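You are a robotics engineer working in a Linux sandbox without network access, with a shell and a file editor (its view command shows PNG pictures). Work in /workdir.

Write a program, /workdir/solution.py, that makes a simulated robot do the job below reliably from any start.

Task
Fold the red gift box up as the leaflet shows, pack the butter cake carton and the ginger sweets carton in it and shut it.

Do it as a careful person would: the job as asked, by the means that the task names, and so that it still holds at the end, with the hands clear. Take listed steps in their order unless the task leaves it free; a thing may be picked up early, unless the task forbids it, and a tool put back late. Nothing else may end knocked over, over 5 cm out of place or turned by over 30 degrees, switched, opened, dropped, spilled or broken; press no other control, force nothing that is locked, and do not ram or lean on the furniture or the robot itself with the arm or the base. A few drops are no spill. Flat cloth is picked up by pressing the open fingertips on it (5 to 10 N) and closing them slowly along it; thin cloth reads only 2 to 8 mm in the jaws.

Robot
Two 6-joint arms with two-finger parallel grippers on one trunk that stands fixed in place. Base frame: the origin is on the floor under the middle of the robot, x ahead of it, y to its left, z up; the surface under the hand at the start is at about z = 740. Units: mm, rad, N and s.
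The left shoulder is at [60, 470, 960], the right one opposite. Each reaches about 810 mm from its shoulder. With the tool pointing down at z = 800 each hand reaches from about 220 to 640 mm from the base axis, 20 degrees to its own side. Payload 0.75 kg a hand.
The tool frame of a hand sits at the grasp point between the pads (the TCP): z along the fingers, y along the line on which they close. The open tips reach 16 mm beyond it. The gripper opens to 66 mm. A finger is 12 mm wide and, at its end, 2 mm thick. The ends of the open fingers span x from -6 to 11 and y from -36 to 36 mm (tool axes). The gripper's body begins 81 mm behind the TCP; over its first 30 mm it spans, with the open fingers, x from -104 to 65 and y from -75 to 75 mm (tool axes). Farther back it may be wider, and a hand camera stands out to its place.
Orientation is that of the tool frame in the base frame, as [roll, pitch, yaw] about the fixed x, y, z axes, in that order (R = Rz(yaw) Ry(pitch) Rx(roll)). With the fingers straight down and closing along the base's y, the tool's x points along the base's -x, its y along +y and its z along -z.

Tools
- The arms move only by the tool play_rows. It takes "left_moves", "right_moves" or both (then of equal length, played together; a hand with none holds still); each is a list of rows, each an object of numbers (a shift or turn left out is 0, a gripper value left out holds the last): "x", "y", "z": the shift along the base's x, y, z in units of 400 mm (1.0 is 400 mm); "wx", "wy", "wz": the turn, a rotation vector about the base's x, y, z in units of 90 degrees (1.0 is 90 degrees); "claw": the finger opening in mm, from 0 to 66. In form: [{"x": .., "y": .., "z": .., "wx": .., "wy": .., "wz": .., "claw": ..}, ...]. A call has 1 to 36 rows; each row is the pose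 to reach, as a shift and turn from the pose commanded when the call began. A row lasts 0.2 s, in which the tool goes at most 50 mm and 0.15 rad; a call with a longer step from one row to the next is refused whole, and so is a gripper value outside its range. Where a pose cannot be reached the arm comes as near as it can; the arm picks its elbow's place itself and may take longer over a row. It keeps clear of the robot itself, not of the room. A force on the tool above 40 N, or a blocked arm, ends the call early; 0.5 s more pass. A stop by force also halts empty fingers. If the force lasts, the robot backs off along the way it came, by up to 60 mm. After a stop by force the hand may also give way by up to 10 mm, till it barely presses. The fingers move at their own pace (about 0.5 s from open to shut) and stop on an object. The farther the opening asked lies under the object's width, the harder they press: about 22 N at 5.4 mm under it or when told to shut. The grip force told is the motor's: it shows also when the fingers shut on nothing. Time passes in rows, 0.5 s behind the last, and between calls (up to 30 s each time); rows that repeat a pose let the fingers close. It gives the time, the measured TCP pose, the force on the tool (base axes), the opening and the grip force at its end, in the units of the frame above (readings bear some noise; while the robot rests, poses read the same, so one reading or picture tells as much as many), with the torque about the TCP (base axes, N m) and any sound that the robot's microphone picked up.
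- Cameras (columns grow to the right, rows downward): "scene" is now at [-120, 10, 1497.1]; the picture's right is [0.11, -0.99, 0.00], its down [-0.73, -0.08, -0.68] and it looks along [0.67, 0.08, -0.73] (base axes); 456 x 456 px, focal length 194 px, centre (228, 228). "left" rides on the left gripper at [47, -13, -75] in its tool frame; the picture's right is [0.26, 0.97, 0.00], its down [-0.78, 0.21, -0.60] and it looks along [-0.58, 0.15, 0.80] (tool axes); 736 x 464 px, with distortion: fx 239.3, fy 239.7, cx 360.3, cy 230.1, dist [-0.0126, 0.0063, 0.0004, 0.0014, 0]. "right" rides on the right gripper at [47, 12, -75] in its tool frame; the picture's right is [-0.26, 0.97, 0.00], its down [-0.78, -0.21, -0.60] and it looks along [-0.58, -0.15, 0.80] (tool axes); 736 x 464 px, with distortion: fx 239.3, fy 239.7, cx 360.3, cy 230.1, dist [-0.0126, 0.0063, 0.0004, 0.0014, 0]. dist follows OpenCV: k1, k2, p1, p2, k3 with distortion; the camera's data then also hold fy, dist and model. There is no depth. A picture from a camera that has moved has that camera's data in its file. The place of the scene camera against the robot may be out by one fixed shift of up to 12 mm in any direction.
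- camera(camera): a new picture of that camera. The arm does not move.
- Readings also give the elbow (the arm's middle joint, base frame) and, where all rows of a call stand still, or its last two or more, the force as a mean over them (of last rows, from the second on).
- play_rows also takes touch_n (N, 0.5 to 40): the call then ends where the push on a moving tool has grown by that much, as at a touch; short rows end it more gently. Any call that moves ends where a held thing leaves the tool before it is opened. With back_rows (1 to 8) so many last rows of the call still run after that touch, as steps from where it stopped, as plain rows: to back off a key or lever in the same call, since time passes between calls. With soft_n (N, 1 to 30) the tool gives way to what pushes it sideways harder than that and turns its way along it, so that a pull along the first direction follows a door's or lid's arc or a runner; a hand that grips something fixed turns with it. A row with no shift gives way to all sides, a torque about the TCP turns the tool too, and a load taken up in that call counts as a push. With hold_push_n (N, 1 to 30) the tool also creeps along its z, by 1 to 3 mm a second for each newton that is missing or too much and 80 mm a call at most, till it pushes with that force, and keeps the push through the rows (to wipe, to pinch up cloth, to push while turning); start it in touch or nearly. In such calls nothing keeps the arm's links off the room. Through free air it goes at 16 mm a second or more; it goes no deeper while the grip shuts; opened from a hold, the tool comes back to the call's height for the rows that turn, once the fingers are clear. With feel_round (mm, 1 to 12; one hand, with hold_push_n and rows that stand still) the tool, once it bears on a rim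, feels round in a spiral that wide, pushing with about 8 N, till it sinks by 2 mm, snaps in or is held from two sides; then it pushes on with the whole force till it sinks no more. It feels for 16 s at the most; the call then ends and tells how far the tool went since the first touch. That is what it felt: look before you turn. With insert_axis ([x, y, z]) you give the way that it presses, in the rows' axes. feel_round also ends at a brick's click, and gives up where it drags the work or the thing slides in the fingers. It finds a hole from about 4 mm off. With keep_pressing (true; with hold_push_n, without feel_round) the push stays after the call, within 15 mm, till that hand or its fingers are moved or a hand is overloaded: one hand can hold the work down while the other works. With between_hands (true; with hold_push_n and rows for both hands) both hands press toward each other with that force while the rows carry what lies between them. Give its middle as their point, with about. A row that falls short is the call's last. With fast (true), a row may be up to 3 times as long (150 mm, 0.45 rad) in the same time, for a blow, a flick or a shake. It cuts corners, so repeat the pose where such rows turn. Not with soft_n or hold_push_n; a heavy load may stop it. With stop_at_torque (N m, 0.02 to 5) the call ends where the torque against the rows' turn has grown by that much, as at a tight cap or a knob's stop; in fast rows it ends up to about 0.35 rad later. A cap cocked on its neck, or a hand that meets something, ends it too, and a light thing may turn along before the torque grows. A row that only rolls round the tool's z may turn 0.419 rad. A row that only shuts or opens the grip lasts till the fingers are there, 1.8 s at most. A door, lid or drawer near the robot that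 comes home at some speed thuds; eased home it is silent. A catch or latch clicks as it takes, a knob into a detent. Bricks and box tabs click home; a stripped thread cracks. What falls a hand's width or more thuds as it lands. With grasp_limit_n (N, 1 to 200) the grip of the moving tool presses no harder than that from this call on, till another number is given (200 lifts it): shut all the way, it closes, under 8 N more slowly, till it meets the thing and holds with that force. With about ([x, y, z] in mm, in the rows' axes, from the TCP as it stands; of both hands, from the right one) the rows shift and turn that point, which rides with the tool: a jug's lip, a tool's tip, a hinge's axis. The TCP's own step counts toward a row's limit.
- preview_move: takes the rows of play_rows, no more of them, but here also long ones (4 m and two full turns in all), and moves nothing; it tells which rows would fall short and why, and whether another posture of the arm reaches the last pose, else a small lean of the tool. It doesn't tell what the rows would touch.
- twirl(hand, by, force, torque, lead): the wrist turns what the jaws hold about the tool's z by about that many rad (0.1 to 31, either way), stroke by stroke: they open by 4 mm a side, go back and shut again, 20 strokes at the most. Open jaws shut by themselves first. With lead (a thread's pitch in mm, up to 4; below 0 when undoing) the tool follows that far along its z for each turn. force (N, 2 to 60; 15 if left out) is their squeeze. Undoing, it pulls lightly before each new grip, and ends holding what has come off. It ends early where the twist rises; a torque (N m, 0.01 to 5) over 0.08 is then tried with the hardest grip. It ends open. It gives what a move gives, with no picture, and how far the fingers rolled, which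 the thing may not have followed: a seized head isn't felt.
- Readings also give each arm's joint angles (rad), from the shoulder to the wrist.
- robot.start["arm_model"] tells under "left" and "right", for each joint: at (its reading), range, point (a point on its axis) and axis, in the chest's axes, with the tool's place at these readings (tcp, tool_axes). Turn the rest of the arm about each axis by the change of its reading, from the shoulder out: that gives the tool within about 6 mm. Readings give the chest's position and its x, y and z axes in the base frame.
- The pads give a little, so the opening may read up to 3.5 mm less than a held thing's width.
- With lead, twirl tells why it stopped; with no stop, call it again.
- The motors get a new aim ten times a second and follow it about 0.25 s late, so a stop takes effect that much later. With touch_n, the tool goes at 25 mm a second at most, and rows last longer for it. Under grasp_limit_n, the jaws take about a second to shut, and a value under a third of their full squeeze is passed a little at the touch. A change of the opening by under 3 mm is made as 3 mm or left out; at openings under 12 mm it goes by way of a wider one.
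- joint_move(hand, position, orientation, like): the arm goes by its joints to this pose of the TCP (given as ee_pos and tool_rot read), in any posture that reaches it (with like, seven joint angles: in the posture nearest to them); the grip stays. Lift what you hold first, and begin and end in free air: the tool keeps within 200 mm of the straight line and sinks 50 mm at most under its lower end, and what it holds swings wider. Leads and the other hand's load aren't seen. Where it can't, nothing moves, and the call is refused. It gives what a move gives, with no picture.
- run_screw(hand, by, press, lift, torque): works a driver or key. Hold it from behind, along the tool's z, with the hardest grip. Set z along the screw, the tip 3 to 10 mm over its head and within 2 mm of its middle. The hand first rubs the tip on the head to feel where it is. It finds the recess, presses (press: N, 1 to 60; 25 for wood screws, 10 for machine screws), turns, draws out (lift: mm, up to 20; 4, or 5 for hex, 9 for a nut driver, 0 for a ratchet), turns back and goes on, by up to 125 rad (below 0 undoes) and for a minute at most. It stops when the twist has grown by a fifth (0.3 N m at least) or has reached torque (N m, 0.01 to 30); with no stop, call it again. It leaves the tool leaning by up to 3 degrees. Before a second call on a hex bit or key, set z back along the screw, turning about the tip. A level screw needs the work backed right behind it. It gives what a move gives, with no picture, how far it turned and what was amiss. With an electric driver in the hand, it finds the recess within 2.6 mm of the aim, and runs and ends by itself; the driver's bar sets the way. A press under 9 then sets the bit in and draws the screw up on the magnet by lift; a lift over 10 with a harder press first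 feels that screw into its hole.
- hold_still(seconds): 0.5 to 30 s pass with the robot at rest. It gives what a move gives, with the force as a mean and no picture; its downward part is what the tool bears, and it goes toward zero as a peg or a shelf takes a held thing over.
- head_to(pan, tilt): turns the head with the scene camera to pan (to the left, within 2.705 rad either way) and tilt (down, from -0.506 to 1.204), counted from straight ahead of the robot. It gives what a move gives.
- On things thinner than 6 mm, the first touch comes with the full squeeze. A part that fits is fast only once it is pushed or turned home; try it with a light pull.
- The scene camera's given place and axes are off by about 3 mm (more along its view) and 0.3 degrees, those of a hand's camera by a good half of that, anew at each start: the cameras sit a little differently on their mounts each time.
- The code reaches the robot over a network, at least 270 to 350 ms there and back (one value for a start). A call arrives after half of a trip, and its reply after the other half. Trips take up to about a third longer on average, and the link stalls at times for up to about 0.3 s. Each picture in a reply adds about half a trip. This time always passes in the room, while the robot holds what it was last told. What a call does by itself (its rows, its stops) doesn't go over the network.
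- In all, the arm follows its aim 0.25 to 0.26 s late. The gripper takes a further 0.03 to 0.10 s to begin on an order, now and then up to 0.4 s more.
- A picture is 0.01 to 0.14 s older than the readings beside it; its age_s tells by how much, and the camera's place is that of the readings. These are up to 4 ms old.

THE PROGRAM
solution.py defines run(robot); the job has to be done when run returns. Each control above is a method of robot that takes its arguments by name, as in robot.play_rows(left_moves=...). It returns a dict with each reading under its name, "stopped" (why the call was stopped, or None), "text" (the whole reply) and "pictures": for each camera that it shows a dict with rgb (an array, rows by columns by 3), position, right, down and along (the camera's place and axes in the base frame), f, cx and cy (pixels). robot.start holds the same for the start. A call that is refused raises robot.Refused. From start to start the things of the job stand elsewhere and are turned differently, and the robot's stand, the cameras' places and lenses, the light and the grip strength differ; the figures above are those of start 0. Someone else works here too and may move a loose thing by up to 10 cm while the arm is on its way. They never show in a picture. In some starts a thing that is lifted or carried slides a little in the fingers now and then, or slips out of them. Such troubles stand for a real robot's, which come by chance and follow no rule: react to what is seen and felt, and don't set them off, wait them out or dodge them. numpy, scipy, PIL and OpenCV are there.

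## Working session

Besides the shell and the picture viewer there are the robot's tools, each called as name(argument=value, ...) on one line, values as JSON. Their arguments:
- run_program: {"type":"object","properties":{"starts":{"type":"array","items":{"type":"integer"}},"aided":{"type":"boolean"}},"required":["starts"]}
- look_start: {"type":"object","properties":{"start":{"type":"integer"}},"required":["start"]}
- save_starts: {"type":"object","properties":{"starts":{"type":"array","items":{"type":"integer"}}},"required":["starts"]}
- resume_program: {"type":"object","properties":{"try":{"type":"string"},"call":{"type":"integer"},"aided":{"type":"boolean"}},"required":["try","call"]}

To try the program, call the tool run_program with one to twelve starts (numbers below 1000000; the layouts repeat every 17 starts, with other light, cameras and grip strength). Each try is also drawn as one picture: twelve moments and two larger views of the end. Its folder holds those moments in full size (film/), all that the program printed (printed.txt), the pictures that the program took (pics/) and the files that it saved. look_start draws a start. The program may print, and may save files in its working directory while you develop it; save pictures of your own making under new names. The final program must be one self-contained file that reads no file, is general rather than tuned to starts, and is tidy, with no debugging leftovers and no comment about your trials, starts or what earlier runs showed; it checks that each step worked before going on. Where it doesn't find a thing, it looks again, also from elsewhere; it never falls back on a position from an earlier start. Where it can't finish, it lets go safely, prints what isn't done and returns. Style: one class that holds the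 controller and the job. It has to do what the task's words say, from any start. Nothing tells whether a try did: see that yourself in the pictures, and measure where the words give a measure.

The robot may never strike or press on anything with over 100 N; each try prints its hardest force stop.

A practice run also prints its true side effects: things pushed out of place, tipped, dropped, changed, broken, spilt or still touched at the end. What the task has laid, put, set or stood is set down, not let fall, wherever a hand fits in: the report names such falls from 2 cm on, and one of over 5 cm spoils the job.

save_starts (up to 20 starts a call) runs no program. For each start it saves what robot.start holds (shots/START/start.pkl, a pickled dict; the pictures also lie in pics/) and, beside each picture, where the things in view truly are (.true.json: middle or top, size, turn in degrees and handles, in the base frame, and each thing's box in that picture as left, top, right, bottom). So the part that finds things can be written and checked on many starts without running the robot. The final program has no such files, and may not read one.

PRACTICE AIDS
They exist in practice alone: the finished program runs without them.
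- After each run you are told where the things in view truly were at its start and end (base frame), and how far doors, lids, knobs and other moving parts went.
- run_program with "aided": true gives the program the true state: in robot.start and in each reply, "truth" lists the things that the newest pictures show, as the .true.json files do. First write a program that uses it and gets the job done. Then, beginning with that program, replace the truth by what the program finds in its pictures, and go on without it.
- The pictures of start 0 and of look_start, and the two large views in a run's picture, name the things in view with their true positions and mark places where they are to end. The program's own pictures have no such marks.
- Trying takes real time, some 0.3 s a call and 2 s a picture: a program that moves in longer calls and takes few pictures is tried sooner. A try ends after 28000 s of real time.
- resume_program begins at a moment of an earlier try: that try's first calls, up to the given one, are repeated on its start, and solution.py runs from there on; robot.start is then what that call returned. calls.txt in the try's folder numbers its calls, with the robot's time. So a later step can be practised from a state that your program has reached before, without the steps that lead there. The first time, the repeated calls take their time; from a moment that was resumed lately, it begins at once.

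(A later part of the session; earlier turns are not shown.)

run_program(starts=[2019,2020,2021,2022,2023,2024,2025,2026,2027,2028,2029,2030])

```text
start 2019: the program ran to its end; ended at 1031 s after 539 calls; force stops 0; side effects: none; picture: runs/085_start2019/film.png
truly, at the start (base frame, mm): red gift box middle [343.0, -113.0, 741.0], turned -90.0 degrees; butter cake carton middle [332.0, 299.0, 750.0], turned 35.0 degrees; red gift box inside top [347.0, -113.0, 743.0], turned -90.0 degrees; ginger sweets carton middle [343.0, -403.0, 749.0], turned 156.0 degrees; red gift box left inner wall middle [342.0, 81.0, 741.0], turned to 0.0 degrees (shut 90.0, open 0.0); red gift box left wall top middle [342.0, 47.0, 741.0], turned to 0.0 degrees (shut 90.0, open 0.0); red gift box left outer wall middle [342.0, 12.0, 741.0], turned to -0.0 degrees (shut 90.0, open 0.0); red gift box left front ear middle [255.0, 1.0, 741.0], turned to -0.0 degrees (shut 90.0, open 0.0); red gift box left back ear middle [429.0, 2.0, 741.0], turned to 0.0 degrees (shut 90.0, open 0.0); red gift box left lid wing middle [517.0, -7.0, 741.0], turned to 0.0 degrees (shut 90.0, open 0.0); red gift box front wall middle [255.0, -114.0, 741.0], turned to 0.0 degrees (shut 90.0, open 0.0); red gift box back wall middle [431.0, -113.0, 741.0], turned to -0.0 degrees (shut 90.0, open 0.0); red gift box right outer wall middle [343.0, -238.0, 741.0], turned to -0.0 degrees (shut 90.0, open 0.0); red gift box right wall top middle [344.0, -273.0, 741.0], turned to 0.0 degrees (shut 90.0, open 0.0); red gift box right inner wall middle [344.0, -307.0, 741.0], turned to 0.0 degrees (shut 90.0, open 0.0); red gift box right back ear middle [430.0, -228.0, 741.0],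 turned to 0.0 degrees (shut 90.0, open 0.0)
truly, at the end (base frame, mm): red gift box right wall top middle [373.0, -93.0, 804.0], turned to 93.0 degrees (shut 90.0, open 0.0); red gift box left wall top middle [358.0, 87.0, 804.0], turned to 93.7 degrees (shut 90.0, open 0.0); red gift box right outer wall middle [374.0, -96.0, 773.0], turned to 89.6 degrees (shut 90.0, open 0.0); red gift box right inner wall middle [373.0, -89.0, 773.0], turned to 86.4 degrees (shut 90.0, open 0.0); red gift box right lid wing middle [374.0, -84.0, 779.0], turned to 91.6 degrees (shut 90.0, open 0.0); red gift box left outer wall middle [358.0, 90.0, 773.0], turned to 89.6 degrees (shut 90.0, open 0.0); red gift box left inner wall middle [358.0, 83.0, 773.0], turned to 85.6 degrees (shut 90.0, open 0.0); red gift box left lid wing middle [360.0, 78.0, 779.0], turned to 92.4 degrees (shut 90.0, open 0.0); green toddler t-shirt middle [350.0, 519.0, 762.0], its own corners (two of the hem, then the upper outer ends) [[395.0, 464.0, 756.0], [363.0, 466.0, 741.0], [378.0, 523.0, 741.0], [246.0, 466.0, 741.0]], the middle of its top edge [334.0, 554.0, 744.0], 23% lying open; red gift box lid middle [366.0, -3.0, 802.0], turned to 91.2 degrees (shut 90.0, open 0.0); red gift box front wall middle [309.0, -8.0, 773.0], turned to 89.2 degrees (shut 90.0, open 0.0); red gift box back wall middle [421.0, 2.0, 773.0], turned to 91.2 degrees (shut 90.0, open 0.0)
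truly, parts that move: red gift box left inner wall turns from 90 (shut) to 0 (open) degrees: 0 at the start, 0 to 106.1 on the way, 85.6 at the end; red gift box left wall top turns from 90 (shut) to 0 (open) degrees: 0 at the start, 0 to 97.8 on the way, 93.7 at the end; red gift box left outer wall turns from 90 (shut) to 0 (open) degrees: -0 at the start, -0 to 91.4 on the way, 89.6 at the end; red gift box left front ear turns from 90 (shut) to 0 (open) degrees: -0 at the start, -22.7 to 172 on the way, 89.5 at the end; red gift box left back ear turns from 90 (shut) to 0 (open) degrees: 0 at the start, -23.1 to 167.5 on the way, 90 at the end; red gift box left lid wing turns from 90 (shut) to 0 (open) degrees: 0 at the start, 0 to 172 on the way, 92.4 at the end; red gift box front wall turns from 90 (shut) to 0 (open) degrees: 0 at the start, 0 to 142.1 on the way, 89.2 at the end; red gift box back wall turns from 90 (shut) to 0 (open) degrees: -0 at the start, -0 to 141.4 on the way, 91.2 at the end
The box is folded, packed and shut.

start 2020: the program ran to its end; ended at 1012 s after 542 calls; force stops 0; side effects: none; picture: runs/085_start2020/film.png
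truly, at the start (base frame, mm): red gift box middle [326.0, -22.0, 741.0], turned -64.0 degrees; butter cake carton middle [391.0, 305.0, 750.0], turned 162.0 degrees; red gift box inside top [329.0, -20.0, 743.0], turned -64.0 degrees; ginger sweets carton middle [339.0, -379.0, 749.0], turned 154.0 degrees; red gift box right front ear middle [299.0, -163.0, 741.0], turned to -0.0 degrees (shut 90.0, open 0.0); red gift box right outer wall middle [381.0, -134.0, 741.0], turned to -0.0 degrees (shut 90.0, open 0.0); red gift box right wall top middle [397.0, -165.0, 741.0], turned to 0.0 degrees (shut 90.0, open 0.0); red gift box right inner wall middle [412.0, -196.0, 741.0], turned to 0.0 degrees (shut 90.0, open 0.0); red gift box front wall middle [247.0, -61.0, 741.0], turned to 0.0 degrees (shut 90.0, open 0.0); red gift box right back ear middle [454.0, -86.0, 741.0], turned to 0.0 degrees (shut 90.0, open 0.0); red gift box left outer wall middle [270.0, 90.0, 741.0], turned to -0.0 degrees (shut 90.0, open 0.0); red gift box left wall top middle [255.0, 122.0, 741.0], turned to 0.0 degrees (shut 90.0, open 0.0); red gift box back wall middle [405.0, 18.0, 741.0], turned to -0.0 degrees (shut 90.0, open 0.0); red gift box left inner wall middle [240.0, 152.0, 741.0], turned to 0.0 degrees (shut 90.0, open 0.0); red gift box left back ear middle [352.0, 120.0, 741.0], turned to 0.0 degrees (shut 90.0, open 0.0); red gift box left front ear middle [197.0, 43.0, 741.0], turned to -0.0 degrees (shut 90.0, open 0.0)
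truly, at the end (base frame, mm): red gift box left wall top middle [364.0, 92.0, 804.0], turned to 94.0 degrees (shut 90.0, open 0.0); red gift box right wall top middle [371.0, -88.0, 804.0], turned to 93.0 degrees (shut 90.0, open 0.0); red gift box left outer wall middle [364.0, 95.0, 773.0], turned to 89.6 degrees (shut 90.0, open 0.0); red gift box right outer wall middle [371.0, -91.0, 773.0], turned to 89.6 degrees (shut 90.0, open 0.0); red gift box left inner wall middle [364.0, 88.0, 773.0], turned to 85.3 degrees (shut 90.0, open 0.0); red gift box left lid wing middle [365.0, 83.0, 779.0], turned to 91.9 degrees (shut 90.0, open 0.0); red gift box right inner wall middle [371.0, -84.0, 773.0], turned to 86.3 degrees (shut 90.0, open 0.0); red gift box right lid wing middle [372.0, -79.0, 779.0], turned to 91.4 degrees (shut 90.0, open 0.0); green toddler t-shirt middle [350.0, 519.0, 762.0], its own corners (two of the hem, then the upper outer ends) [[395.0, 464.0, 756.0], [363.0, 466.0, 741.0], [378.0, 523.0, 741.0], [246.0, 466.0, 741.0]], the middle of its top edge [334.0, 554.0, 744.0], 23% lying open; red gift box lid middle [368.0, 2.0, 802.0], turned to 91.5 degrees (shut 90.0, open 0.0); red gift box back wall middle [423.0, 4.0, 773.0], turned to 90.9 degrees (shut 90.0, open 0.0); red gift box front wall middle [311.0, 0.0, 773.0], turned to 89.4 degrees (shut 90.0, open 0.0); gift box leaflet middle [714.0, -117.0, 873.0], turned -93.0 degrees
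truly, parts that move: red gift box right front ear turns from 90 (shut) to 0 (open) degrees: -0 at the start, -7.4 to 172 on the way, 89.5 at the end; red gift box right outer wall turns from 90 (shut) to 0 (open) degrees: -0 at the start, -0.1 to 92.4 on the way, 89.6 at the end; red gift box right wall top turns from 90 (shut) to 0 (open) degrees: 0 at the start, 0 to 99.3 on the way, 93 at the end; red gift box right inner wall turns from 90 (shut) to 0 (open) degrees: 0 at the start, -0.1 to 110.5 on the way, 86.3 at the end; red gift box front wall turns from 90 (shut) to 0 (open) degrees: 0 at the start, 0 to 141.9 on the way, 89.4 at the end; red gift box right back ear turns from 90 (shut) to 0 (open) degrees: 0 at the start, -8 to 162.8 on the way, 90 at the end; red gift box left outer wall turns from 90 (shut) to 0 (open) degrees: -0 at the start, -0 to 90.6 on the way, 89.6 at the end; red gift box left wall top turns from 90 (shut) to 0 (open) degrees: 0 at the start, 0 to 95.5 on the way, 94 at the end
The box is folded, packed and shut.

start 2021: the program ran to its end; ended at 1137 s after 607 calls; force stops 0; side effects: none; picture: runs/085_start2021/film.png
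truly, at the start (base frame, mm): red gift box middle [379.0, -38.0, 741.0], turned -114.0 degrees; butter cake carton middle [383.0, 286.0, 750.0], turned 1.0 degrees; red gift box inside top [383.0, -40.0, 743.0], turned -114.0 degrees; ginger sweets carton middle [417.0, -279.0, 749.0], turned 87.0 degrees; red gift box right outer wall middle [328.0, -152.0, 741.0], turned to -0.0 degrees (shut 90.0, open 0.0); red gift box right wall top middle [314.0, -184.0, 741.0], turned to 0.0 degrees (shut 90.0, open 0.0); red gift box right front ear middle [253.0, -108.0, 741.0], turned to -0.0 degrees (shut 90.0, open 0.0); red gift box right inner wall middle [300.0, -215.0, 741.0], turned to 0.0 degrees (shut 90.0, open 0.0); red gift box right back ear middle [412.0, -178.0, 741.0], turned to 0.0 degrees (shut 90.0, open 0.0); red gift box front wall middle [299.0, -2.0, 741.0], turned to 0.0 degrees (shut 90.0, open 0.0); red gift box back wall middle [460.0, -74.0, 741.0], turned to -0.0 degrees (shut 90.0, open 0.0); red gift box right lid wing middle [496.0, -205.0, 741.0], turned to 0.0 degrees (shut 90.0, open 0.0); red gift box left front ear middle [347.0, 102.0, 741.0], turned to -0.0 degrees (shut 90.0, open 0.0); red gift box lid middle [539.0, -109.0, 741.0], turned to -0.0 degrees (shut 90.0, open 0.0); red gift box left outer wall middle [430.0, 76.0, 741.0], turned to -0.0 degrees (shut 90.0, open 0.0); red gift box left back ear middle [505.0, 32.0, 741.0], turned to 0.0 degrees (shut 90.0, open 0.0)
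truly, at the end (base frame, mm): red gift box left wall top middle [368.0, 87.0, 804.0], turned to 93.8 degrees (shut 90.0, open 0.0); red gift box right wall top middle [367.0, -93.0, 804.0], turned to 93.0 degrees (shut 90.0, open 0.0); red gift box left outer wall middle [368.0, 90.0, 773.0], turned to 89.6 degrees (shut 90.0, open 0.0); red gift box right outer wall middle [367.0, -97.0, 773.0], turned to 89.6 degrees (shut 90.0, open 0.0); red gift box left inner wall middle [368.0, 83.0, 773.0], turned to 85.5 degrees (shut 90.0, open 0.0); red gift box left lid wing middle [370.0, 78.0, 779.0], turned to 92.2 degrees (shut 90.0, open 0.0); red gift box right inner wall middle [367.0, -90.0, 773.0], turned to 86.4 degrees (shut 90.0, open 0.0); red gift box right lid wing middle [368.0, -85.0, 779.0], turned to 91.6 degrees (shut 90.0, open 0.0); green toddler t-shirt middle [400.0, 569.0, 762.0], its own corners (two of the hem, then the upper outer ends) [[445.0, 514.0, 756.0], [414.0, 516.0, 741.0], [428.0, 573.0, 741.0], [296.0, 516.0, 741.0]], the middle of its top edge [384.0, 604.0, 744.0], 23% lying open; red gift box lid middle [368.0, -3.0, 802.0], turned to 91.5 degrees (shut 90.0, open 0.0); red gift box back wall middle [424.0, -4.0, 773.0], turned to 90.9 degrees (shut 90.0, open 0.0); red gift box front wall middle [311.0, -3.0, 773.0], turned to 89.3 degrees (shut 90.0, open 0.0)
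truly, parts that move: red gift box right outer wall turns from 90 (shut) to 0 (open) degrees: -0 at the start, -0 to 91.5 on the way, 89.6 at the end; red gift box right wall top turns from 90 (shut) to 0 (open) degrees: 0 at the start, 0 to 98.1 on the way, 93 at the end; red gift box right front ear turns from 90 (shut) to 0 (open) degrees: -0 at the start, -8 to 172 on the way, 89.5 at the end; red gift box right inner wall turns from 90 (shut) to 0 (open) degrees: 0 at the start, -0.2 to 109.4 on the way, 86.4 at the end; red gift box right back ear turns from 90 (shut) to 0 (open) degrees: 0 at the start, -7.2 to 160.3 on the way, 90 at the end; red gift box front wall turns from 90 (shut) to 0 (open) degrees: 0 at the start, 0 to 142 on the way, 89.3 at the end; red gift box back wall turns from 90 (shut) to 0 (open) degrees: -0 at the start, -0 to 141.3 on the way, 90.9 at the end; red gift box right lid wing turns from 90 (shut) to 0 (open) degrees: 0 at the start, -5.9 to 172 on the way, 91.6 at the end
Could not pack the ginger sweets carton: stopped in row 16 (right hand): the held thing left the tool; the commanded pose is now the measured one
The box is folded, packed and shut.

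start 2022: the program ran to its end; ended at 1038 s after 571 calls; force stops 1, the hardest at 40 N; side effects: none; picture: runs/085_start2022/film.png
truly, at the start (base frame, mm): red gift box middle [428.0, -146.0, 741.0], turned -126.0 degrees; butter cake carton middle [467.0, 191.0, 750.0], turned -68.0 degrees; red gift box inside top [431.0, -148.0, 743.0], turned -126.0 degrees; ginger sweets carton middle [487.0, -438.0, 749.0], turned -63.0 degrees; red gift box left front ear middle [426.0, -2.0, 741.0], turned to -0.0 degrees (shut 90.0, open 0.0); red gift box front wall middle [357.0, -94.0, 741.0], turned to 0.0 degrees (shut 90.0, open 0.0); red gift box right back ear middle [430.0, -290.0, 741.0], turned to 0.0 degrees (shut 90.0, open 0.0); red gift box right inner wall middle [313.0, -302.0, 741.0], turned to 0.0 degrees (shut 90.0, open 0.0); red gift box right wall top middle [333.0, -275.0, 741.0], turned to 0.0 degrees (shut 90.0, open 0.0); red gift box right outer wall middle [354.0, -247.0, 741.0], turned to -0.0 degrees (shut 90.0, open 0.0); red gift box left outer wall middle [502.0, -45.0, 741.0], turned to -0.0 degrees (shut 90.0, open 0.0); red gift box right lid wing middle [507.0, -334.0, 741.0], turned to 0.0 degrees (shut 90.0, open 0.0); red gift box left wall top middle [523.0, -17.0, 741.0], turned to 0.0 degrees (shut 90.0, open 0.0); red gift box left inner wall middle [543.0, 11.0, 741.0], turned to 0.0 degrees (shut 90.0, open 0.0); red gift box back wall middle [499.0, -198.0, 741.0], turned to -0.0 degrees (shut 90.0, open 0.0); red gift box right front ear middle [290.0, -187.0, 741.0], turned to -0.0 degrees (shut 90.0, open 0.0)
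truly, at the end (base frame, mm): red gift box left wall top middle [364.0, 92.0, 804.0], turned to 93.1 degrees (shut 90.0, open 0.0); red gift box right wall top middle [367.0, -89.0, 804.0], turned to 93.0 degrees (shut 90.0, open 0.0); green toddler t-shirt middle [449.0, 470.0, 762.0], its own corners (two of the hem, then the upper outer ends) [[495.0, 414.0, 756.0], [463.0, 417.0, 741.0], [478.0, 473.0, 741.0], [346.0, 416.0, 741.0]], the middle of its top edge [434.0, 504.0, 744.0], 23% lying open; red gift box left outer wall middle [364.0, 95.0, 773.0], turned to 89.6 degrees (shut 90.0, open 0.0); red gift box left inner wall middle [364.0, 88.0, 773.0], turned to 86.2 degrees (shut 90.0, open 0.0); red gift box left lid wing middle [366.0, 83.0, 779.0], turned to 91.1 degrees (shut 90.0, open 0.0); red gift box right outer wall middle [367.0, -92.0, 773.0], turned to 89.6 degrees (shut 90.0, open 0.0); red gift box right inner wall middle [366.0, -85.0, 773.0], turned to 86.3 degrees (shut 90.0, open 0.0); red gift box right lid wing middle [368.0, -80.0, 779.0], turned to 92.0 degrees (shut 90.0, open 0.0); red gift box lid middle [366.0, 2.0, 802.0], turned to 91.5 degrees (shut 90.0, open 0.0); red gift box back wall middle [421.0, 2.0, 773.0], turned to 90.9 degrees (shut 90.0, open 0.0); red gift box front wall middle [309.0, 1.0, 773.0], turned to 89.3 degrees (shut 90.0, open 0.0)
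truly, parts that move: red gift box left front ear turns from 90 (shut) to 0 (open) degrees: -0 at the start, -22.3 to 172 on the way, 89.5 at the end; red gift box front wall turns from 90 (shut) to 0 (open) degrees: 0 at the start, 0 to 141.4 on the way, 89.3 at the end; red gift box right back ear turns from 90 (shut) to 0 (open) degrees: 0 at the start, -7.3 to 162.6 on the way, 90 at the end; red gift box right inner wall turns from 90 (shut) to 0 (open) degrees: 0 at the start, -0.2 to 107.9 on the way, 86.3 at the end; red gift box right wall top turns from 90 (shut) to 0 (open) degrees: 0 at the start, 0 to 96.5 on the way, 93 at the end; red gift box right outer wall turns from 90 (shut) to 0 (open) degrees: -0 at the start, -0.1 to 91 on the way, 89.6 at the end; red gift box left outer wall turns from 90 (shut) to 0 (open) degrees: -0 at the start, -0.1 to 91.9 on the way, 89.6 at the end; red gift box right lid wing turns from 90 (shut) to 0 (open) degrees: 0 at the start, -8.3 to 172 on the way, 92 at the end
Could not fold the left outer wall up: stopped in row 7 (left hand): the force on the tool passed its limit at 40 N (the readings are from after the stop); the commanded pose is now the measured one
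The box is folded, packed and shut.

start 2023: the program ran to its end; ended at 1013 s after 532 calls; force stops 0; side effects: none; picture: runs/085_start2023/film.png
truly, at the start (base frame, mm): red gift box middle [357.0, -31.0, 741.0], turned -112.0 degrees; butter cake carton middle [429.0, 350.0, 750.0], turned -140.0 degrees; red gift box inside top [361.0, -32.0, 743.0], turned -112.0 degrees; ginger sweets carton middle [431.0, -326.0, 749.0], turned 28.0 degrees; red gift box right back ear middle [395.0, -170.0, 741.0], turned to 0.0 degrees (shut 90.0, open 0.0); red gift box left front ear middle [319.0, 108.0, 741.0], turned to -0.0 degrees (shut 90.0, open 0.0); red gift box right wall top middle [298.0, -180.0, 741.0], turned to 0.0 degrees (shut 90.0, open 0.0); red gift box right inner wall middle [285.0, -211.0, 741.0], turned to 0.0 degrees (shut 90.0, open 0.0); red gift box right lid wing middle [481.0, -193.0, 741.0], turned to 0.0 degrees (shut 90.0, open 0.0); red gift box right outer wall middle [311.0, -147.0, 741.0], turned to -0.0 degrees (shut 90.0, open 0.0); red gift box left outer wall middle [403.0, 85.0, 741.0], turned to -0.0 degrees (shut 90.0, open 0.0); red gift box left wall top middle [416.0, 118.0, 741.0], turned to 0.0 degrees (shut 90.0, open 0.0); red gift box left inner wall middle [428.0, 150.0, 741.0], turned to 0.0 degrees (shut 90.0, open 0.0); red gift box front wall middle [275.0, 1.0, 741.0], turned to 0.0 degrees (shut 90.0, open 0.0); red gift box back wall middle [439.0, -63.0, 741.0], turned to -0.0 degrees (shut 90.0, open 0.0); red gift box left back ear middle [480.0, 44.0, 741.0], turned to 0.0 degrees (shut 90.0, open 0.0)
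truly, at the end (base frame, mm): red gift box left wall top middle [371.0, 94.0, 804.0], turned to 93.5 degrees (shut 90.0, open 0.0); red gift box right wall top middle [371.0, -86.0, 804.0], turned to 93.0 degrees (shut 90.0, open 0.0); red gift box left outer wall middle [371.0, 97.0, 773.0], turned to 89.6 degrees (shut 90.0, open 0.0); red gift box left inner wall middle [371.0, 90.0, 773.0], turned to 85.9 degrees (shut 90.0, open 0.0); red gift box left lid wing middle [372.0, 85.0, 779.0], turned to 93.2 degrees (shut 90.0, open 0.0); red gift box right outer wall middle [371.0, -90.0, 773.0], turned to 89.6 degrees (shut 90.0, open 0.0); red gift box right inner wall middle [371.0, -82.0, 773.0], turned to 86.4 degrees (shut 90.0, open 0.0); red gift box right lid wing middle [372.0, -77.0, 779.0], turned to 92.9 degrees (shut 90.0, open 0.0); red gift box lid middle [371.0, 4.0, 802.0], turned to 91.5 degrees (shut 90.0, open 0.0); green toddler t-shirt middle [399.0, 570.0, 762.0], its own corners (two of the hem, then the upper outer ends) [[445.0, 514.0, 756.0], [413.0, 517.0, 741.0], [428.0, 573.0, 741.0], [296.0, 516.0, 741.0]], the middle of its top edge [384.0, 604.0, 744.0], 23% lying open; red gift box back wall middle [427.0, 4.0, 773.0], turned to 90.9 degrees (shut 90.0, open 0.0); red gift box front wall middle [314.0, 4.0, 773.0], turned to 89.3 degrees (shut 90.0, open 0.0)
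truly, parts that move: red gift box right back ear turns from 90 (shut) to 0 (open) degrees: 0 at the start, -8.1 to 162.7 on the way, 90 at the end; red gift box left front ear turns from 90 (shut) to 0 (open) degrees: -0 at the start, -23 to 172 on the way, 89.5 at the end; red gift box right wall top turns from 90 (shut) to 0 (open) degrees: 0 at the start, 0 to 98.6 on the way, 93 at the end; red gift box right inner wall turns from 90 (shut) to 0 (open) degrees: 0 at the start, -0.1 to 109.9 on the way, 86.4 at the end; red gift box right lid wing turns from 90 (shut) to 0 (open) degrees: 0 at the start, -8.3 to 172 on the way, 92.9 at the end; red gift box right outer wall turns from 90 (shut) to 0 (open) degrees: -0 at the start, -0.1 to 91.3 on the way, 89.6 at the end; red gift box left outer wall turns from 90 (shut) to 0 (open) degrees: -0 at the start, -0 to 92.3 on the way, 89.6 at the end; red gift box left wall top turns from 90 (shut) to 0 (open) degrees: 0 at the start, 0 to 94.8 on the way, 93.5 at the end
The box is folded, packed and shut.

start 2024: the program ran to its end; ended at 1048 s after 571 calls; force stops 0; side effects: none; picture: runs/085_start2024/film.png
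truly, at the start (base frame, mm): red gift box middle [352.0, 19.0, 741.0], turned -60.0 degrees; butter cake carton middle [434.0, 337.0, 750.0], turned -26.0 degrees; red gift box inside top [355.0, 21.0, 743.0], turned -60.0 degrees; ginger sweets carton middle [429.0, -320.0, 749.0], turned 123.0 degrees; red gift box right front ear middle [335.0, -124.0, 741.0], turned to -0.0 degrees (shut 90.0, open 0.0); red gift box right outer wall middle [415.0, -89.0, 741.0], turned to -0.0 degrees (shut 90.0, open 0.0); red gift box right wall top middle [432.0, -119.0, 741.0], turned to 0.0 degrees (shut 90.0, open 0.0); red gift box front wall middle [276.0, -25.0, 741.0], turned to 0.0 degrees (shut 90.0, open 0.0); red gift box right inner wall middle [450.0, -148.0, 741.0], turned to 0.0 degrees (shut 90.0, open 0.0); red gift box right back ear middle [485.0, -36.0, 741.0], turned to 0.0 degrees (shut 90.0, open 0.0); red gift box back wall middle [428.0, 64.0, 741.0], turned to -0.0 degrees (shut 90.0, open 0.0); red gift box left front ear middle [219.0, 75.0, 741.0], turned to -0.0 degrees (shut 90.0, open 0.0); red gift box left outer wall middle [289.0, 127.0, 741.0], turned to -0.0 degrees (shut 90.0, open 0.0); red gift box left wall top middle [271.0, 157.0, 741.0], turned to 0.0 degrees (shut 90.0, open 0.0); red gift box left inner wall middle [254.0, 187.0, 741.0], turned to 0.0 degrees (shut 90.0, open 0.0); red gift box right lid wing middle [556.0, 16.0, 741.0], turned to 0.0 degrees (shut 90.0, open 0.0)
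truly, at the end (base frame, mm): red gift box left wall top middle [361.0, 97.0, 804.0], turned to 94.0 degrees (shut 90.0, open 0.0); red gift box right wall top middle [370.0, -83.0, 804.0], turned to 93.0 degrees (shut 90.0, open 0.0); red gift box left outer wall middle [361.0, 101.0, 773.0], turned to 89.6 degrees (shut 90.0, open 0.0); red gift box left inner wall middle [361.0, 94.0, 773.0], turned to 85.4 degrees (shut 90.0, open 0.0); red gift box left lid wing middle [363.0, 88.0, 779.0], turned to 92.7 degrees (shut 90.0, open 0.0); red gift box right outer wall middle [371.0, -86.0, 773.0], turned to 89.6 degrees (shut 90.0, open 0.0); red gift box right inner wall middle [370.0, -79.0, 773.0], turned to 86.3 degrees (shut 90.0, open 0.0); red gift box right lid wing middle [371.0, -74.0, 779.0], turned to 90.5 degrees (shut 90.0, open 0.0); red gift box lid middle [366.0, 7.0, 802.0], turned to 91.3 degrees (shut 90.0, open 0.0); green toddler t-shirt middle [400.0, 569.0, 762.0], its own corners (two of the hem, then the upper outer ends) [[445.0, 514.0, 756.0], [414.0, 516.0, 741.0], [428.0, 573.0, 741.0], [296.0, 516.0, 741.0]], the middle of its top edge [384.0, 604.0, 744.0], 23% lying open; red gift box back wall middle [421.0, 10.0, 773.0], turned to 91.1 degrees (shut 90.0, open 0.0); red gift box front wall middle [309.0, 4.0, 773.0], turned to 89.3 degrees (shut 90.0, open 0.0)
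truly, parts that move: red gift box right front ear turns from 90 (shut) to 0 (open) degrees: -0 at the start, -7.9 to 172 on the way, 89.5 at the end; red gift box right outer wall turns from 90 (shut) to 0 (open) degrees: -0 at the start, -0 to 91 on the way, 89.6 at the end; red gift box right wall top turns from 90 (shut) to 0 (open) degrees: 0 at the start, 0 to 98.7 on the way, 93 at the end; red gift box front wall turns from 90 (shut) to 0 (open) degrees: 0 at the start, 0 to 142 on the way, 89.3 at the end; red gift box right inner wall turns from 90 (shut) to 0 (open) degrees: 0 at the start, -0.2 to 109.4 on the way, 86.3 at the end; red gift box right back ear turns from 90 (shut) to 0 (open) degrees: 0 at the start, -7.7 to 160.8 on the way, 90 at the end; red gift box back wall turns from 90 (shut) to 0 (open) degrees: -0 at the start, -0 to 141.7 on the way, 91.1 at the end; red gift box left front ear turns from 90 (shut) to 0 (open) degrees: -0 at the start, -22.5 to 172 on the way, 89.5 at the end
Could not get the ginger sweets carton out of the way: stopped in row 1 (right hand): the held thing left the tool; the commanded pose is now the measured one
The box is folded, packed and shut.

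start 2025: the program ran to its end; ended at 1077 s after 572 calls; force stops 0; side effects: none; picture: runs/085_start2025/film.png
truly, at the start (base frame, mm): red gift box middle [328.0, -98.0, 741.0], turned -78.0 degrees; butter cake carton middle [383.0, 240.0, 750.0], turned -178.0 degrees; red gift box inside top [332.0, -97.0, 743.0], turned -78.0 degrees; ginger sweets carton middle [348.0, -381.0, 749.0], turned 39.0 degrees; red gift box right inner wall middle [369.0, -288.0, 741.0], turned to 0.0 degrees (shut 90.0, open 0.0); red gift box right wall top middle [362.0, -254.0, 741.0], turned to 0.0 degrees (shut 90.0, open 0.0); red gift box left wall top middle [295.0, 58.0, 741.0], turned to 0.0 degrees (shut 90.0, open 0.0); red gift box left inner wall middle [287.0, 92.0, 741.0], turned to 0.0 degrees (shut 90.0, open 0.0); red gift box left outer wall middle [302.0, 24.0, 741.0], turned to -0.0 degrees (shut 90.0, open 0.0); red gift box right outer wall middle [355.0, -220.0, 741.0], turned to -0.0 degrees (shut 90.0, open 0.0); red gift box right back ear middle [437.0, -192.0, 741.0], turned to 0.0 degrees (shut 90.0, open 0.0); red gift box left front ear middle [219.0, -4.0, 741.0], turned to -0.0 degrees (shut 90.0, open 0.0); red gift box left back ear middle [389.0, 32.0, 741.0], turned to 0.0 degrees (shut 90.0, open 0.0); red gift box right front ear middle [268.0, -229.0, 741.0], turned to -0.0 degrees (shut 90.0, open 0.0); red gift box right lid wing middle [521.0, -164.0, 741.0], turned to 0.0 degrees (shut 90.0, open 0.0); red gift box front wall middle [242.0, -117.0, 741.0], turned to 0.0 degrees (shut 90.0, open 0.0)
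truly, at the end (base frame, mm): red gift box left wall top middle [374.0, 98.0, 804.0], turned to 93.5 degrees (shut 90.0, open 0.0); red gift box right wall top middle [381.0, -82.0, 804.0], turned to 93.1 degrees (shut 90.0, open 0.0); red gift box left outer wall middle [374.0, 102.0, 773.0], turned to 89.6 degrees (shut 90.0, open 0.0); red gift box left inner wall middle [374.0, 95.0, 773.0], turned to 85.8 degrees (shut 90.0, open 0.0); red gift box left lid wing middle [376.0, 89.0, 779.0], turned to 92.8 degrees (shut 90.0, open 0.0); red gift box right outer wall middle [381.0, -85.0, 773.0], turned to 89.6 degrees (shut 90.0, open 0.0); red gift box right inner wall middle [381.0, -78.0, 773.0], turned to 86.3 degrees (shut 90.0, open 0.0); red gift box right lid wing middle [382.0, -73.0, 779.0], turned to 91.2 degrees (shut 90.0, open 0.0); green toddler t-shirt middle [349.0, 520.0, 762.0], its own corners (two of the hem, then the upper outer ends) [[395.0, 464.0, 756.0], [363.0, 467.0, 741.0], [378.0, 523.0, 741.0], [246.0, 466.0, 741.0]], the middle of its top edge [334.0, 554.0, 744.0], 23% lying open; red gift box lid middle [378.0, 8.0, 802.0], turned to 91.4 degrees (shut 90.0, open 0.0); red gift box back wall middle [434.0, 10.0, 773.0], turned to 91.0 degrees (shut 90.0, open 0.0); red gift box front wall middle [321.0, 6.0, 773.0], turned to 89.3 degrees (shut 90.0, open 0.0)
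truly, parts that move: red gift box right inner wall turns from 90 (shut) to 0 (open) degrees: 0 at the start, -0.1 to 105.4 on the way, 86.3 at the end; red gift box right wall top turns from 90 (shut) to 0 (open) degrees: 0 at the start, 0 to 98.6 on the way, 93.1 at the end; red gift box left wall top turns from 90 (shut) to 0 (open) degrees: 0 at the start, 0 to 99.4 on the way, 93.5 at the end; red gift box left inner wall turns from 90 (shut) to 0 (open) degrees: 0 at the start, 0 to 109.8 on the way, 85.8 at the end; red gift box left outer wall turns from 90 (shut) to 0 (open) degrees: -0 at the start, -0 to 92.6 on the way, 89.6 at the end; red gift box right outer wall turns from 90 (shut) to 0 (open) degrees: -0 at the start, -0 to 92.6 on the way, 89.6 at the end; red gift box right back ear turns from 90 (shut) to 0 (open) degrees: 0 at the start, -8.2 to 163 on the way, 90 at the end; red gift box left front ear turns from 90 (shut) to 0 (open) degrees: -0 at the start, -22.7 to 172 on the way, 89.5 at the end
Could not get the butter cake carton out of the way: stopped in row 1 (left hand): the force on the tool changed by as much as was asked; the commanded pose now lies on the row's line, as far along as the tool got
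The box is folded, packed and shut.

start 2026: the program ran to its end; ended at 1081 s after 589 calls; force stops 0; side effects: none; picture: runs/085_start2026/film.png
truly, at the start (base frame, mm): red gift box middle [325.0, 187.0, 741.0], turned -97.0 degrees; butter cake carton middle [429.0, 436.0, 750.0], turned -25.0 degrees; red gift box inside top [329.0, 186.0, 743.0], turned -97.0 degrees; ginger sweets carton middle [364.0, -265.0, 749.0], turned -22.0 degrees; red gift box right inner wall middle [300.0, -6.0, 741.0], turned to 0.0 degrees (shut 90.0, open 0.0); red gift box right wall top middle [304.0, 28.0, 741.0], turned to 0.0 degrees (shut 90.0, open 0.0); red gift box right outer wall middle [309.0, 63.0, 741.0], turned to -0.0 degrees (shut 90.0, open 0.0); red gift box right front ear middle [224.0, 84.0, 741.0], turned to -0.0 degrees (shut 90.0, open 0.0); red gift box right back ear middle [396.0, 62.0, 741.0], turned to 0.0 degrees (shut 90.0, open 0.0); red gift box front wall middle [238.0, 198.0, 741.0], turned to 0.0 degrees (shut 90.0, open 0.0); red gift box right lid wing middle [485.0, 60.0, 741.0], turned to 0.0 degrees (shut 90.0, open 0.0); red gift box back wall middle [412.0, 175.0, 741.0], turned to -0.0 degrees (shut 90.0, open 0.0); red gift box left outer wall middle [341.0, 311.0, 741.0], turned to -0.0 degrees (shut 90.0, open 0.0); red gift box left wall top middle [346.0, 345.0, 741.0], turned to 0.0 degrees (shut 90.0, open 0.0); red gift box left front ear middle [254.0, 312.0, 741.0], turned to -0.0 degrees (shut 90.0, open 0.0); red gift box left inner wall middle [350.0, 379.0, 741.0], turned to 0.0 degrees (shut 90.0, open 0.0)
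truly, at the end (base frame, mm): red gift box left wall top middle [367.0, 98.0, 804.0], turned to 94.0 degrees (shut 90.0, open 0.0); red gift box right wall top middle [376.0, -83.0, 804.0], turned to 93.0 degrees (shut 90.0, open 0.0); red gift box left outer wall middle [367.0, 101.0, 773.0], turned to 89.6 degrees (shut 90.0, open 0.0); red gift box left inner wall middle [368.0, 94.0, 773.0], turned to 85.3 degrees (shut 90.0, open 0.0); red gift box left lid wing middle [369.0, 89.0, 779.0], turned to 92.5 degrees (shut 90.0, open 0.0); red gift box right outer wall middle [376.0, -86.0, 773.0], turned to 89.6 degrees (shut 90.0, open 0.0); red gift box right lid wing middle [377.0, -75.0, 779.0], turned to 89.0 degrees (shut 90.0, open 0.0); red gift box right inner wall middle [376.0, -79.0, 773.0], turned to 86.4 degrees (shut 90.0, open 0.0); red gift box lid middle [372.0, 8.0, 802.0], turned to 91.3 degrees (shut 90.0, open 0.0); red gift box back wall middle [428.0, 10.0, 773.0], turned to 91.1 degrees (shut 90.0, open 0.0); red gift box front wall middle [315.0, 5.0, 773.0], turned to 89.3 degrees (shut 90.0, open 0.0); green toddler t-shirt middle [399.0, 670.0, 762.0], its own corners (two of the hem, then the upper outer ends) [[445.0, 614.0, 756.0], [413.0, 617.0, 741.0], [428.0, 673.0, 741.0], [296.0, 616.0, 741.0]], the middle of its top edge [384.0, 704.0, 744.0], 23% lying open
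truly, parts that move: red gift box right inner wall turns from 90 (shut) to 0 (open) degrees: 0 at the start, -0.1 to 110.5 on the way, 86.4 at the end; red gift box right wall top turns from 90 (shut) to 0 (open) degrees: 0 at the start, -0.1 to 98.2 on the way, 93 at the end; red gift box right outer wall turns from 90 (shut) to 0 (open) degrees: -0 at the start, -0 to 92.5 on the way, 89.6 at the end; red gift box right front ear turns from 90 (shut) to 0 (open) degrees: -0 at the start, -6.5 to 172 on the way, 89.5 at the end; red gift box right back ear turns from 90 (shut) to 0 (open) degrees: 0 at the start, -6.5 to 165.6 on the way, 90 at the end; red gift box front wall turns from 90 (shut) to 0 (open) degrees: 0 at the start, 0 to 140.9 on the way, 89.3 at the end; red gift box right lid wing turns from 90 (shut) to 0 (open) degrees: 0 at the start, -6.8 to 172 on the way, 89 at the end; red gift box back wall turns from 90 (shut) to 0 (open) degrees: -0 at the start, -0 to 140.6 on the way, 91.1 at the end
Could not pack the butter cake carton: stopped in row 13 (left hand): the held thing left the tool; the commanded pose is now the measured one
The box is folded, packed and shut.

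start 2027: the program ran to its end; ended at 1093 s after 559 calls; force stops 0; side effects: none; picture: runs/085_start2027/film.png
truly, at the start (base frame, mm): red gift box middle [332.0, -28.0, 741.0], turned -121.0 degrees; butter cake carton middle [431.0, 266.0, 750.0], turned -5.0 degrees; red gift box inside top [335.0, -30.0, 743.0], turned -121.0 degrees; ginger sweets carton middle [438.0, -301.0, 749.0], turned -106.0 degrees; red gift box right back ear middle [347.0, -172.0, 741.0], turned to 0.0 degrees (shut 90.0, open 0.0); red gift box right lid wing middle [427.0, -209.0, 741.0], turned to 0.0 degrees (shut 90.0, open 0.0); red gift box right wall top middle [249.0, -165.0, 741.0], turned to 0.0 degrees (shut 90.0, open 0.0); red gift box right outer wall middle [267.0, -136.0, 741.0], turned to -0.0 degrees (shut 90.0, open 0.0); red gift box right inner wall middle [232.0, -195.0, 741.0], turned to 0.0 degrees (shut 90.0, open 0.0); red gift box back wall middle [407.0, -74.0, 741.0], turned to -0.0 degrees (shut 90.0, open 0.0); red gift box lid middle [481.0, -118.0, 741.0], turned to -0.0 degrees (shut 90.0, open 0.0); red gift box left front ear middle [316.0, 115.0, 741.0], turned to -0.0 degrees (shut 90.0, open 0.0); red gift box front wall middle [256.0, 17.0, 741.0], turned to 0.0 degrees (shut 90.0, open 0.0); red gift box tuck flap middle [552.0, -161.0, 741.0], turned to -0.0 degrees (shut 90.0, open 0.0); red gift box right front ear middle [198.0, -82.0, 741.0], turned to -0.0 degrees (shut 90.0, open 0.0); red gift box left outer wall middle [396.0, 79.0, 741.0], turned to -0.0 degrees (shut 90.0, open 0.0)
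truly, at the end (base frame, mm): red gift box left wall top middle [369.0, 92.0, 804.0], turned to 93.7 degrees (shut 90.0, open 0.0); red gift box right wall top middle [377.0, -89.0, 804.0], turned to 93.0 degrees (shut 90.0, open 0.0); red gift box left outer wall middle [369.0, 95.0, 773.0], turned to 89.6 degrees (shut 90.0, open 0.0); red gift box right outer wall middle [378.0, -92.0, 773.0], turned to 89.6 degrees (shut 90.0, open 0.0); red gift box left inner wall middle [369.0, 88.0, 773.0], turned to 85.6 degrees (shut 90.0, open 0.0); red gift box left lid wing middle [370.0, 82.0, 779.0], turned to 92.9 degrees (shut 90.0, open 0.0); red gift box right inner wall middle [377.0, -85.0, 773.0], turned to 86.3 degrees (shut 90.0, open 0.0); red gift box right lid wing middle [378.0, -80.0, 779.0], turned to 92.1 degrees (shut 90.0, open 0.0); red gift box lid middle [374.0, 1.0, 802.0], turned to 91.5 degrees (shut 90.0, open 0.0); green toddler t-shirt middle [400.0, 569.0, 762.0], its own corners (two of the hem, then the upper outer ends) [[445.0, 514.0, 756.0], [414.0, 516.0, 741.0], [428.0, 573.0, 741.0], [296.0, 516.0, 741.0]], the middle of its top edge [384.0, 604.0, 744.0], 23% lying open; red gift box back wall middle [429.0, 4.0, 773.0], turned to 90.9 degrees (shut 90.0, open 0.0); red gift box front wall middle [316.0, -1.0, 773.0], turned to 89.3 degrees (shut 90.0, open 0.0)
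truly, parts that move: red gift box right back ear turns from 90 (shut) to 0 (open) degrees: 0 at the start, -7.8 to 166.1 on the way, 90 at the end; red gift box right lid wing turns from 90 (shut) to 0 (open) degrees: 0 at the start, -7.7 to 172 on the way, 92.1 at the end; red gift box right wall top turns from 90 (shut) to 0 (open) degrees: 0 at the start, 0 to 98.5 on the way, 93 at the end; red gift box right outer wall turns from 90 (shut) to 0 (open) degrees: -0 at the start, -0 to 94.3 on the way, 89.6 at the end; red gift box right inner wall turns from 90 (shut) to 0 (open) degrees: 0 at the start, -0.1 to 110.2 on the way, 86.3 at the end; red gift box back wall turns from 90 (shut) to 0 (open) degrees: -0 at the start, -0 to 141.8 on the way, 90.9 at the end; red gift box lid turns from 90 (shut) to 0 (open) degrees: -0 at the start, -9.4 to 91.5 on the way, 91.5 at the end; red gift box left front ear turns from 90 (shut) to 0 (open) degrees: -0 at the start, -23.2 to 172 on the way, 89.5 at the end
The box is folded, packed and shut.

start 2028: the program ran to its end; ended at 978 s after 532 calls; force stops 0; side effects: none; picture: runs/085_start2028/film.png
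truly, at the start (base frame, mm): red gift box middle [288.0, -14.0, 741.0], turned -106.0 degrees; butter cake carton middle [342.0, 309.0, 750.0], turned 174.0 degrees; red gift box inside top [292.0, -15.0, 743.0], turned -106.0 degrees; ginger sweets carton middle [324.0, -329.0, 749.0], turned 7.0 degrees; red gift box right back ear middle [340.0, -148.0, 741.0], turned to 0.0 degrees (shut 90.0, open 0.0); red gift box left outer wall middle [323.0, 106.0, 741.0], turned to -0.0 degrees (shut 90.0, open 0.0); red gift box left wall top middle [332.0, 140.0, 741.0], turned to 0.0 degrees (shut 90.0, open 0.0); red gift box right outer wall middle [254.0, -134.0, 741.0], turned to -0.0 degrees (shut 90.0, open 0.0); red gift box right wall top middle [244.0, -167.0, 741.0], turned to 0.0 degrees (shut 90.0, open 0.0); red gift box left inner wall middle [342.0, 173.0, 741.0], turned to 0.0 degrees (shut 90.0, open 0.0); red gift box left back ear middle [403.0, 73.0, 741.0], turned to 0.0 degrees (shut 90.0, open 0.0); red gift box right lid wing middle [427.0, -163.0, 741.0], turned to 0.0 degrees (shut 90.0, open 0.0); red gift box back wall middle [373.0, -38.0, 741.0], turned to -0.0 degrees (shut 90.0, open 0.0); red gift box right inner wall middle [235.0, -200.0, 741.0], turned to 0.0 degrees (shut 90.0, open 0.0); red gift box left front ear middle [237.0, 121.0, 741.0], turned to -0.0 degrees (shut 90.0, open 0.0); red gift box lid middle [456.0, -62.0, 741.0], turned to -0.0 degrees (shut 90.0, open 0.0)
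truly, at the end (base frame, mm): red gift box left wall top middle [372.0, 94.0, 804.0], turned to 93.9 degrees (shut 90.0, open 0.0); red gift box right wall top middle [373.0, -86.0, 804.0], turned to 93.0 degrees (shut 90.0, open 0.0); red gift box left outer wall middle [372.0, 97.0, 773.0], turned to 89.6 degrees (shut 90.0, open 0.0); red gift box left inner wall middle [372.0, 90.0, 773.0], turned to 85.4 degrees (shut 90.0, open 0.0); red gift box left lid wing middle [373.0, 84.0, 779.0], turned to 93.5 degrees (shut 90.0, open 0.0); red gift box right outer wall middle [373.0, -90.0, 773.0], turned to 89.6 degrees (shut 90.0, open 0.0); red gift box right inner wall middle [373.0, -83.0, 773.0], turned to 86.3 degrees (shut 90.0, open 0.0); red gift box right lid wing middle [374.0, -77.0, 779.0], turned to 92.4 degrees (shut 90.0, open 0.0); green toddler t-shirt middle [350.0, 519.0, 762.0], its own corners (two of the hem, then the upper outer ends) [[395.0, 464.0, 756.0], [363.0, 466.0, 741.0], [378.0, 523.0, 741.0], [246.0, 466.0, 741.0]], the middle of its top edge [334.0, 554.0, 744.0], 23% lying open; red gift box lid middle [373.0, 4.0, 802.0], turned to 91.5 degrees (shut 90.0, open 0.0); red gift box back wall middle [428.0, 4.0, 773.0], turned to 90.9 degrees (shut 90.0, open 0.0); red gift box front wall middle [316.0, 3.0, 773.0], turned to 89.3 degrees (shut 90.0, open 0.0); gift box leaflet middle [709.0, -77.0, 873.0], turned -110.0 degrees
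truly, parts that move: red gift box right back ear turns from 90 (shut) to 0 (open) degrees: 0 at the start, -7.6 to 162.6 on the way, 90 at the end; red gift box left outer wall turns from 90 (shut) to 0 (open) degrees: -0 at the start, -0 to 93.6 on the way, 89.6 at the end; red gift box left wall top turns from 90 (shut) to 0 (open) degrees: 0 at the start, 0 to 97.9 on the way, 93.9 at the end; red gift box right outer wall turns from 90 (shut) to 0 (open) degrees: -0 at the start, -0 to 90.4 on the way, 89.6 at the end; red gift box right wall top turns from 90 (shut) to 0 (open) degrees: 0 at the start, 0 to 98.6 on the way, 93 at the end; red gift box left inner wall turns from 90 (shut) to 0 (open) degrees: 0 at the start, 0 to 110.5 on the way, 85.4 at the end; red gift box left back ear turns from 90 (shut) to 0 (open) degrees: 0 at the start, -22.2 to 171.6 on the way, 90.1 at the end; red gift box right lid wing turns from 90 (shut) to 0 (open) degrees: 0 at the start, -5.2 to 172 on the way, 92.4 at the end
The box is folded, packed and shut.

start 2029: the program ran to its end; ended at 1042 s after 538 calls; force stops 0; side effects: none; picture: runs/085_start2029/film.png
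truly, at the start (base frame, mm): red gift box middle [350.0, 44.0, 741.0], turned -107.0 degrees; butter cake carton middle [395.0, 365.0, 750.0], turned 6.0 degrees; red gift box inside top [354.0, 43.0, 743.0], turned -107.0 degrees; ginger sweets carton middle [413.0, -289.0, 749.0], turned -33.0 degrees; red gift box left inner wall middle [406.0, 230.0, 741.0], turned to 0.0 degrees (shut 90.0, open 0.0); red gift box left wall top middle [396.0, 197.0, 741.0], turned to 0.0 degrees (shut 90.0, open 0.0); red gift box left outer wall middle [386.0, 164.0, 741.0], turned to -0.0 degrees (shut 90.0, open 0.0); red gift box left front ear middle [300.0, 179.0, 741.0], turned to -0.0 degrees (shut 90.0, open 0.0); red gift box right wall top middle [305.0, -109.0, 741.0], turned to 0.0 degrees (shut 90.0, open 0.0); red gift box right inner wall middle [295.0, -142.0, 741.0], turned to 0.0 degrees (shut 90.0, open 0.0); red gift box right outer wall middle [315.0, -76.0, 741.0], turned to -0.0 degrees (shut 90.0, open 0.0); red gift box right back ear middle [401.0, -91.0, 741.0], turned to 0.0 degrees (shut 90.0, open 0.0); red gift box left back ear middle [466.0, 129.0, 741.0], turned to 0.0 degrees (shut 90.0, open 0.0); red gift box right front ear middle [235.0, -42.0, 741.0], turned to -0.0 degrees (shut 90.0, open 0.0); red gift box front wall middle [266.0, 69.0, 741.0], turned to 0.0 degrees (shut 90.0, open 0.0); red gift box right lid wing middle [488.0, -107.0, 741.0], turned to 0.0 degrees (shut 90.0, open 0.0)
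truly, at the end (base frame, mm): red gift box left wall top middle [372.0, 93.0, 804.0], turned to 93.5 degrees (shut 90.0, open 0.0); red gift box right wall top middle [372.0, -88.0, 804.0], turned to 92.9 degrees (shut 90.0, open 0.0); red gift box left outer wall middle [371.0, 96.0, 773.0], turned to 89.6 degrees (shut 90.0, open 0.0); red gift box left inner wall middle [372.0, 89.0, 773.0], turned to 85.8 degrees (shut 90.0, open 0.0); red gift box left lid wing middle [373.0, 83.0, 779.0], turned to 92.5 degrees (shut 90.0, open 0.0); red gift box right outer wall middle [372.0, -91.0, 773.0], turned to 89.6 degrees (shut 90.0, open 0.0); red gift box right inner wall middle [372.0, -84.0, 773.0], turned to 86.4 degrees (shut 90.0, open 0.0); red gift box right lid wing middle [373.0, -79.0, 779.0], turned to 92.2 degrees (shut 90.0, open 0.0); red gift box lid middle [372.0, 2.0, 802.0], turned to 91.4 degrees (shut 90.0, open 0.0); green toddler t-shirt middle [400.0, 569.0, 762.0], its own corners (two of the hem, then the upper outer ends) [[445.0, 514.0, 756.0], [414.0, 516.0, 741.0], [428.0, 573.0, 741.0], [296.0, 516.0, 741.0]], the middle of its top edge [384.0, 604.0, 744.0], 23% lying open; red gift box back wall middle [428.0, 3.0, 773.0], turned to 91.0 degrees (shut 90.0, open 0.0); red gift box front wall middle [315.0, 2.0, 773.0], turned to 89.3 degrees (shut 90.0, open 0.0)
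truly, parts that move: red gift box left inner wall turns from 90 (shut) to 0 (open) degrees: 0 at the start, 0 to 111.4 on the way, 85.8 at the end; red gift box left wall top turns from 90 (shut) to 0 (open) degrees: 0 at the start, 0 to 94.8 on the way, 93.5 at the end; red gift box left outer wall turns from 90 (shut) to 0 (open) degrees: -0 at the start, -0 to 92.1 on the way, 89.6 at the end; red gift box left front ear turns from 90 (shut) to 0 (open) degrees: -0 at the start, -23.1 to 172 on the way, 89.5 at the end; red gift box right wall top turns from 90 (shut) to 0 (open) degrees: 0 at the start, 0 to 98.6 on the way, 92.9 at the end; red gift box right inner wall turns from 90 (shut) to 0 (open) degrees: 0 at the start, 0 to 110.3 on the way, 86.4 at the end; red gift box right outer wall turns from 90 (shut) to 0 (open) degrees: -0 at the start, -0.1 to 92 on the way, 89.6 at the end; red gift box right back ear turns from 90 (shut) to 0 (open) degrees: 0 at the start, -8 to 162.3 on the way, 90 at the end
The box is folded, packed and shut.

start 2030: the program ran to its end; ended at 999 s after 520 calls; force stops 0; side effects: none; picture: runs/085_start2030/film.png
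truly, at the start (base frame, mm): red gift box middle [339.0, 1.0, 741.0], turned -92.0 degrees; butter cake carton middle [371.0, 411.0, 750.0], turned -48.0 degrees; red gift box inside top [343.0, 1.0, 743.0], turned -92.0 degrees; ginger sweets carton middle [403.0, -257.0, 749.0], turned -180.0 degrees; red gift box right outer wall middle [334.0, -124.0, 741.0], turned to -0.0 degrees (shut 90.0, open 0.0); red gift box right wall top middle [333.0, -158.0, 741.0], turned to 0.0 degrees (shut 90.0, open 0.0); red gift box right inner wall middle [331.0, -193.0, 741.0], turned to 0.0 degrees (shut 90.0, open 0.0); red gift box right front ear middle [248.0, -110.0, 741.0], turned to -0.0 degrees (shut 90.0, open 0.0); red gift box right back ear middle [421.0, -117.0, 741.0], turned to 0.0 degrees (shut 90.0, open 0.0); red gift box left wall top middle [345.0, 161.0, 741.0], turned to 0.0 degrees (shut 90.0, open 0.0); red gift box left outer wall middle [344.0, 126.0, 741.0], turned to -0.0 degrees (shut 90.0, open 0.0); red gift box left inner wall middle [346.0, 195.0, 741.0], turned to 0.0 degrees (shut 90.0, open 0.0); red gift box left front ear middle [257.0, 120.0, 741.0], turned to -0.0 degrees (shut 90.0, open 0.0); red gift box front wall middle [251.0, 5.0, 741.0], turned to 0.0 degrees (shut 90.0, open 0.0); red gift box left back ear middle [430.0, 113.0, 741.0], turned to 0.0 degrees (shut 90.0, open 0.0); red gift box back wall middle [427.0, -2.0, 741.0], turned to -0.0 degrees (shut 90.0, open 0.0)
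truly, at the end (base frame, mm): red gift box middle [369.0, 1.0, 741.0], turned -86.0 degrees; red gift box left wall top middle [363.0, 91.0, 804.0], turned to 93.2 degrees (shut 90.0, open 0.0); red gift box right wall top middle [376.0, -89.0, 804.0], turned to 93.1 degrees (shut 90.0, open 0.0); red gift box left outer wall middle [363.0, 95.0, 773.0], turned to 89.6 degrees (shut 90.0, open 0.0); red gift box left inner wall middle [363.0, 87.0, 773.0], turned to 86.1 degrees (shut 90.0, open 0.0); red gift box right outer wall middle [376.0, -92.0, 773.0], turned to 89.6 degrees (shut 90.0, open 0.0); red gift box left lid wing middle [365.0, 82.0, 779.0], turned to 92.0 degrees (shut 90.0, open 0.0); red gift box right inner wall middle [376.0, -85.0, 773.0], turned to 86.3 degrees (shut 90.0, open 0.0); red gift box right lid wing middle [377.0, -80.0, 779.0], turned to 92.3 degrees (shut 90.0, open 0.0); red gift box lid middle [370.0, 1.0, 802.0], turned to 91.5 degrees (shut 90.0, open 0.0); red gift box back wall middle [425.0, 5.0, 773.0], turned to 90.9 degrees (shut 90.0, open 0.0); red gift box front wall middle [313.0, -3.0, 773.0], turned to 89.4 degrees (shut 90.0, open 0.0); green toddler t-shirt middle [400.0, 619.0, 762.0], its own corners (two of the hem, then the upper outer ends) [[445.0, 564.0, 756.0], [414.0, 566.0, 741.0], [429.0, 623.0, 741.0], [296.0, 566.0, 741.0]], the middle of its top edge [384.0, 654.0, 744.0], 23% lying open
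truly, parts that move: red gift box right outer wall turns from 90 (shut) to 0 (open) degrees: -0 at the start, -0.1 to 93.5 on the way, 89.6 at the end; red gift box right wall top turns from 90 (shut) to 0 (open) degrees: 0 at the start, 0 to 98.8 on the way, 93.1 at the end; red gift box right inner wall turns from 90 (shut) to 0 (open) degrees: 0 at the start, 0 to 110.1 on the way, 86.3 at the end; red gift box right front ear turns from 90 (shut) to 0 (open) degrees: -0 at the start, -7.3 to 172 on the way, 89.5 at the end; red gift box right back ear turns from 90 (shut) to 0 (open) degrees: 0 at the start, -7.1 to 166.5 on the way, 90 at the end; red gift box left wall top turns from 90 (shut) to 0 (open) degrees: 0 at the start, 0 to 96 on the way, 93.2 at the end; red gift box left outer wall turns from 90 (shut) to 0 (open) degrees: -0 at the start, -0 to 92.2 on the way, 89.6 at the end; red gift box left inner wall turns from 90 (shut) to 0 (open) degrees: 0 at the start, 0 to 110.7 on the way, 86.1 at the end
The box is folded, packed and shut.
```

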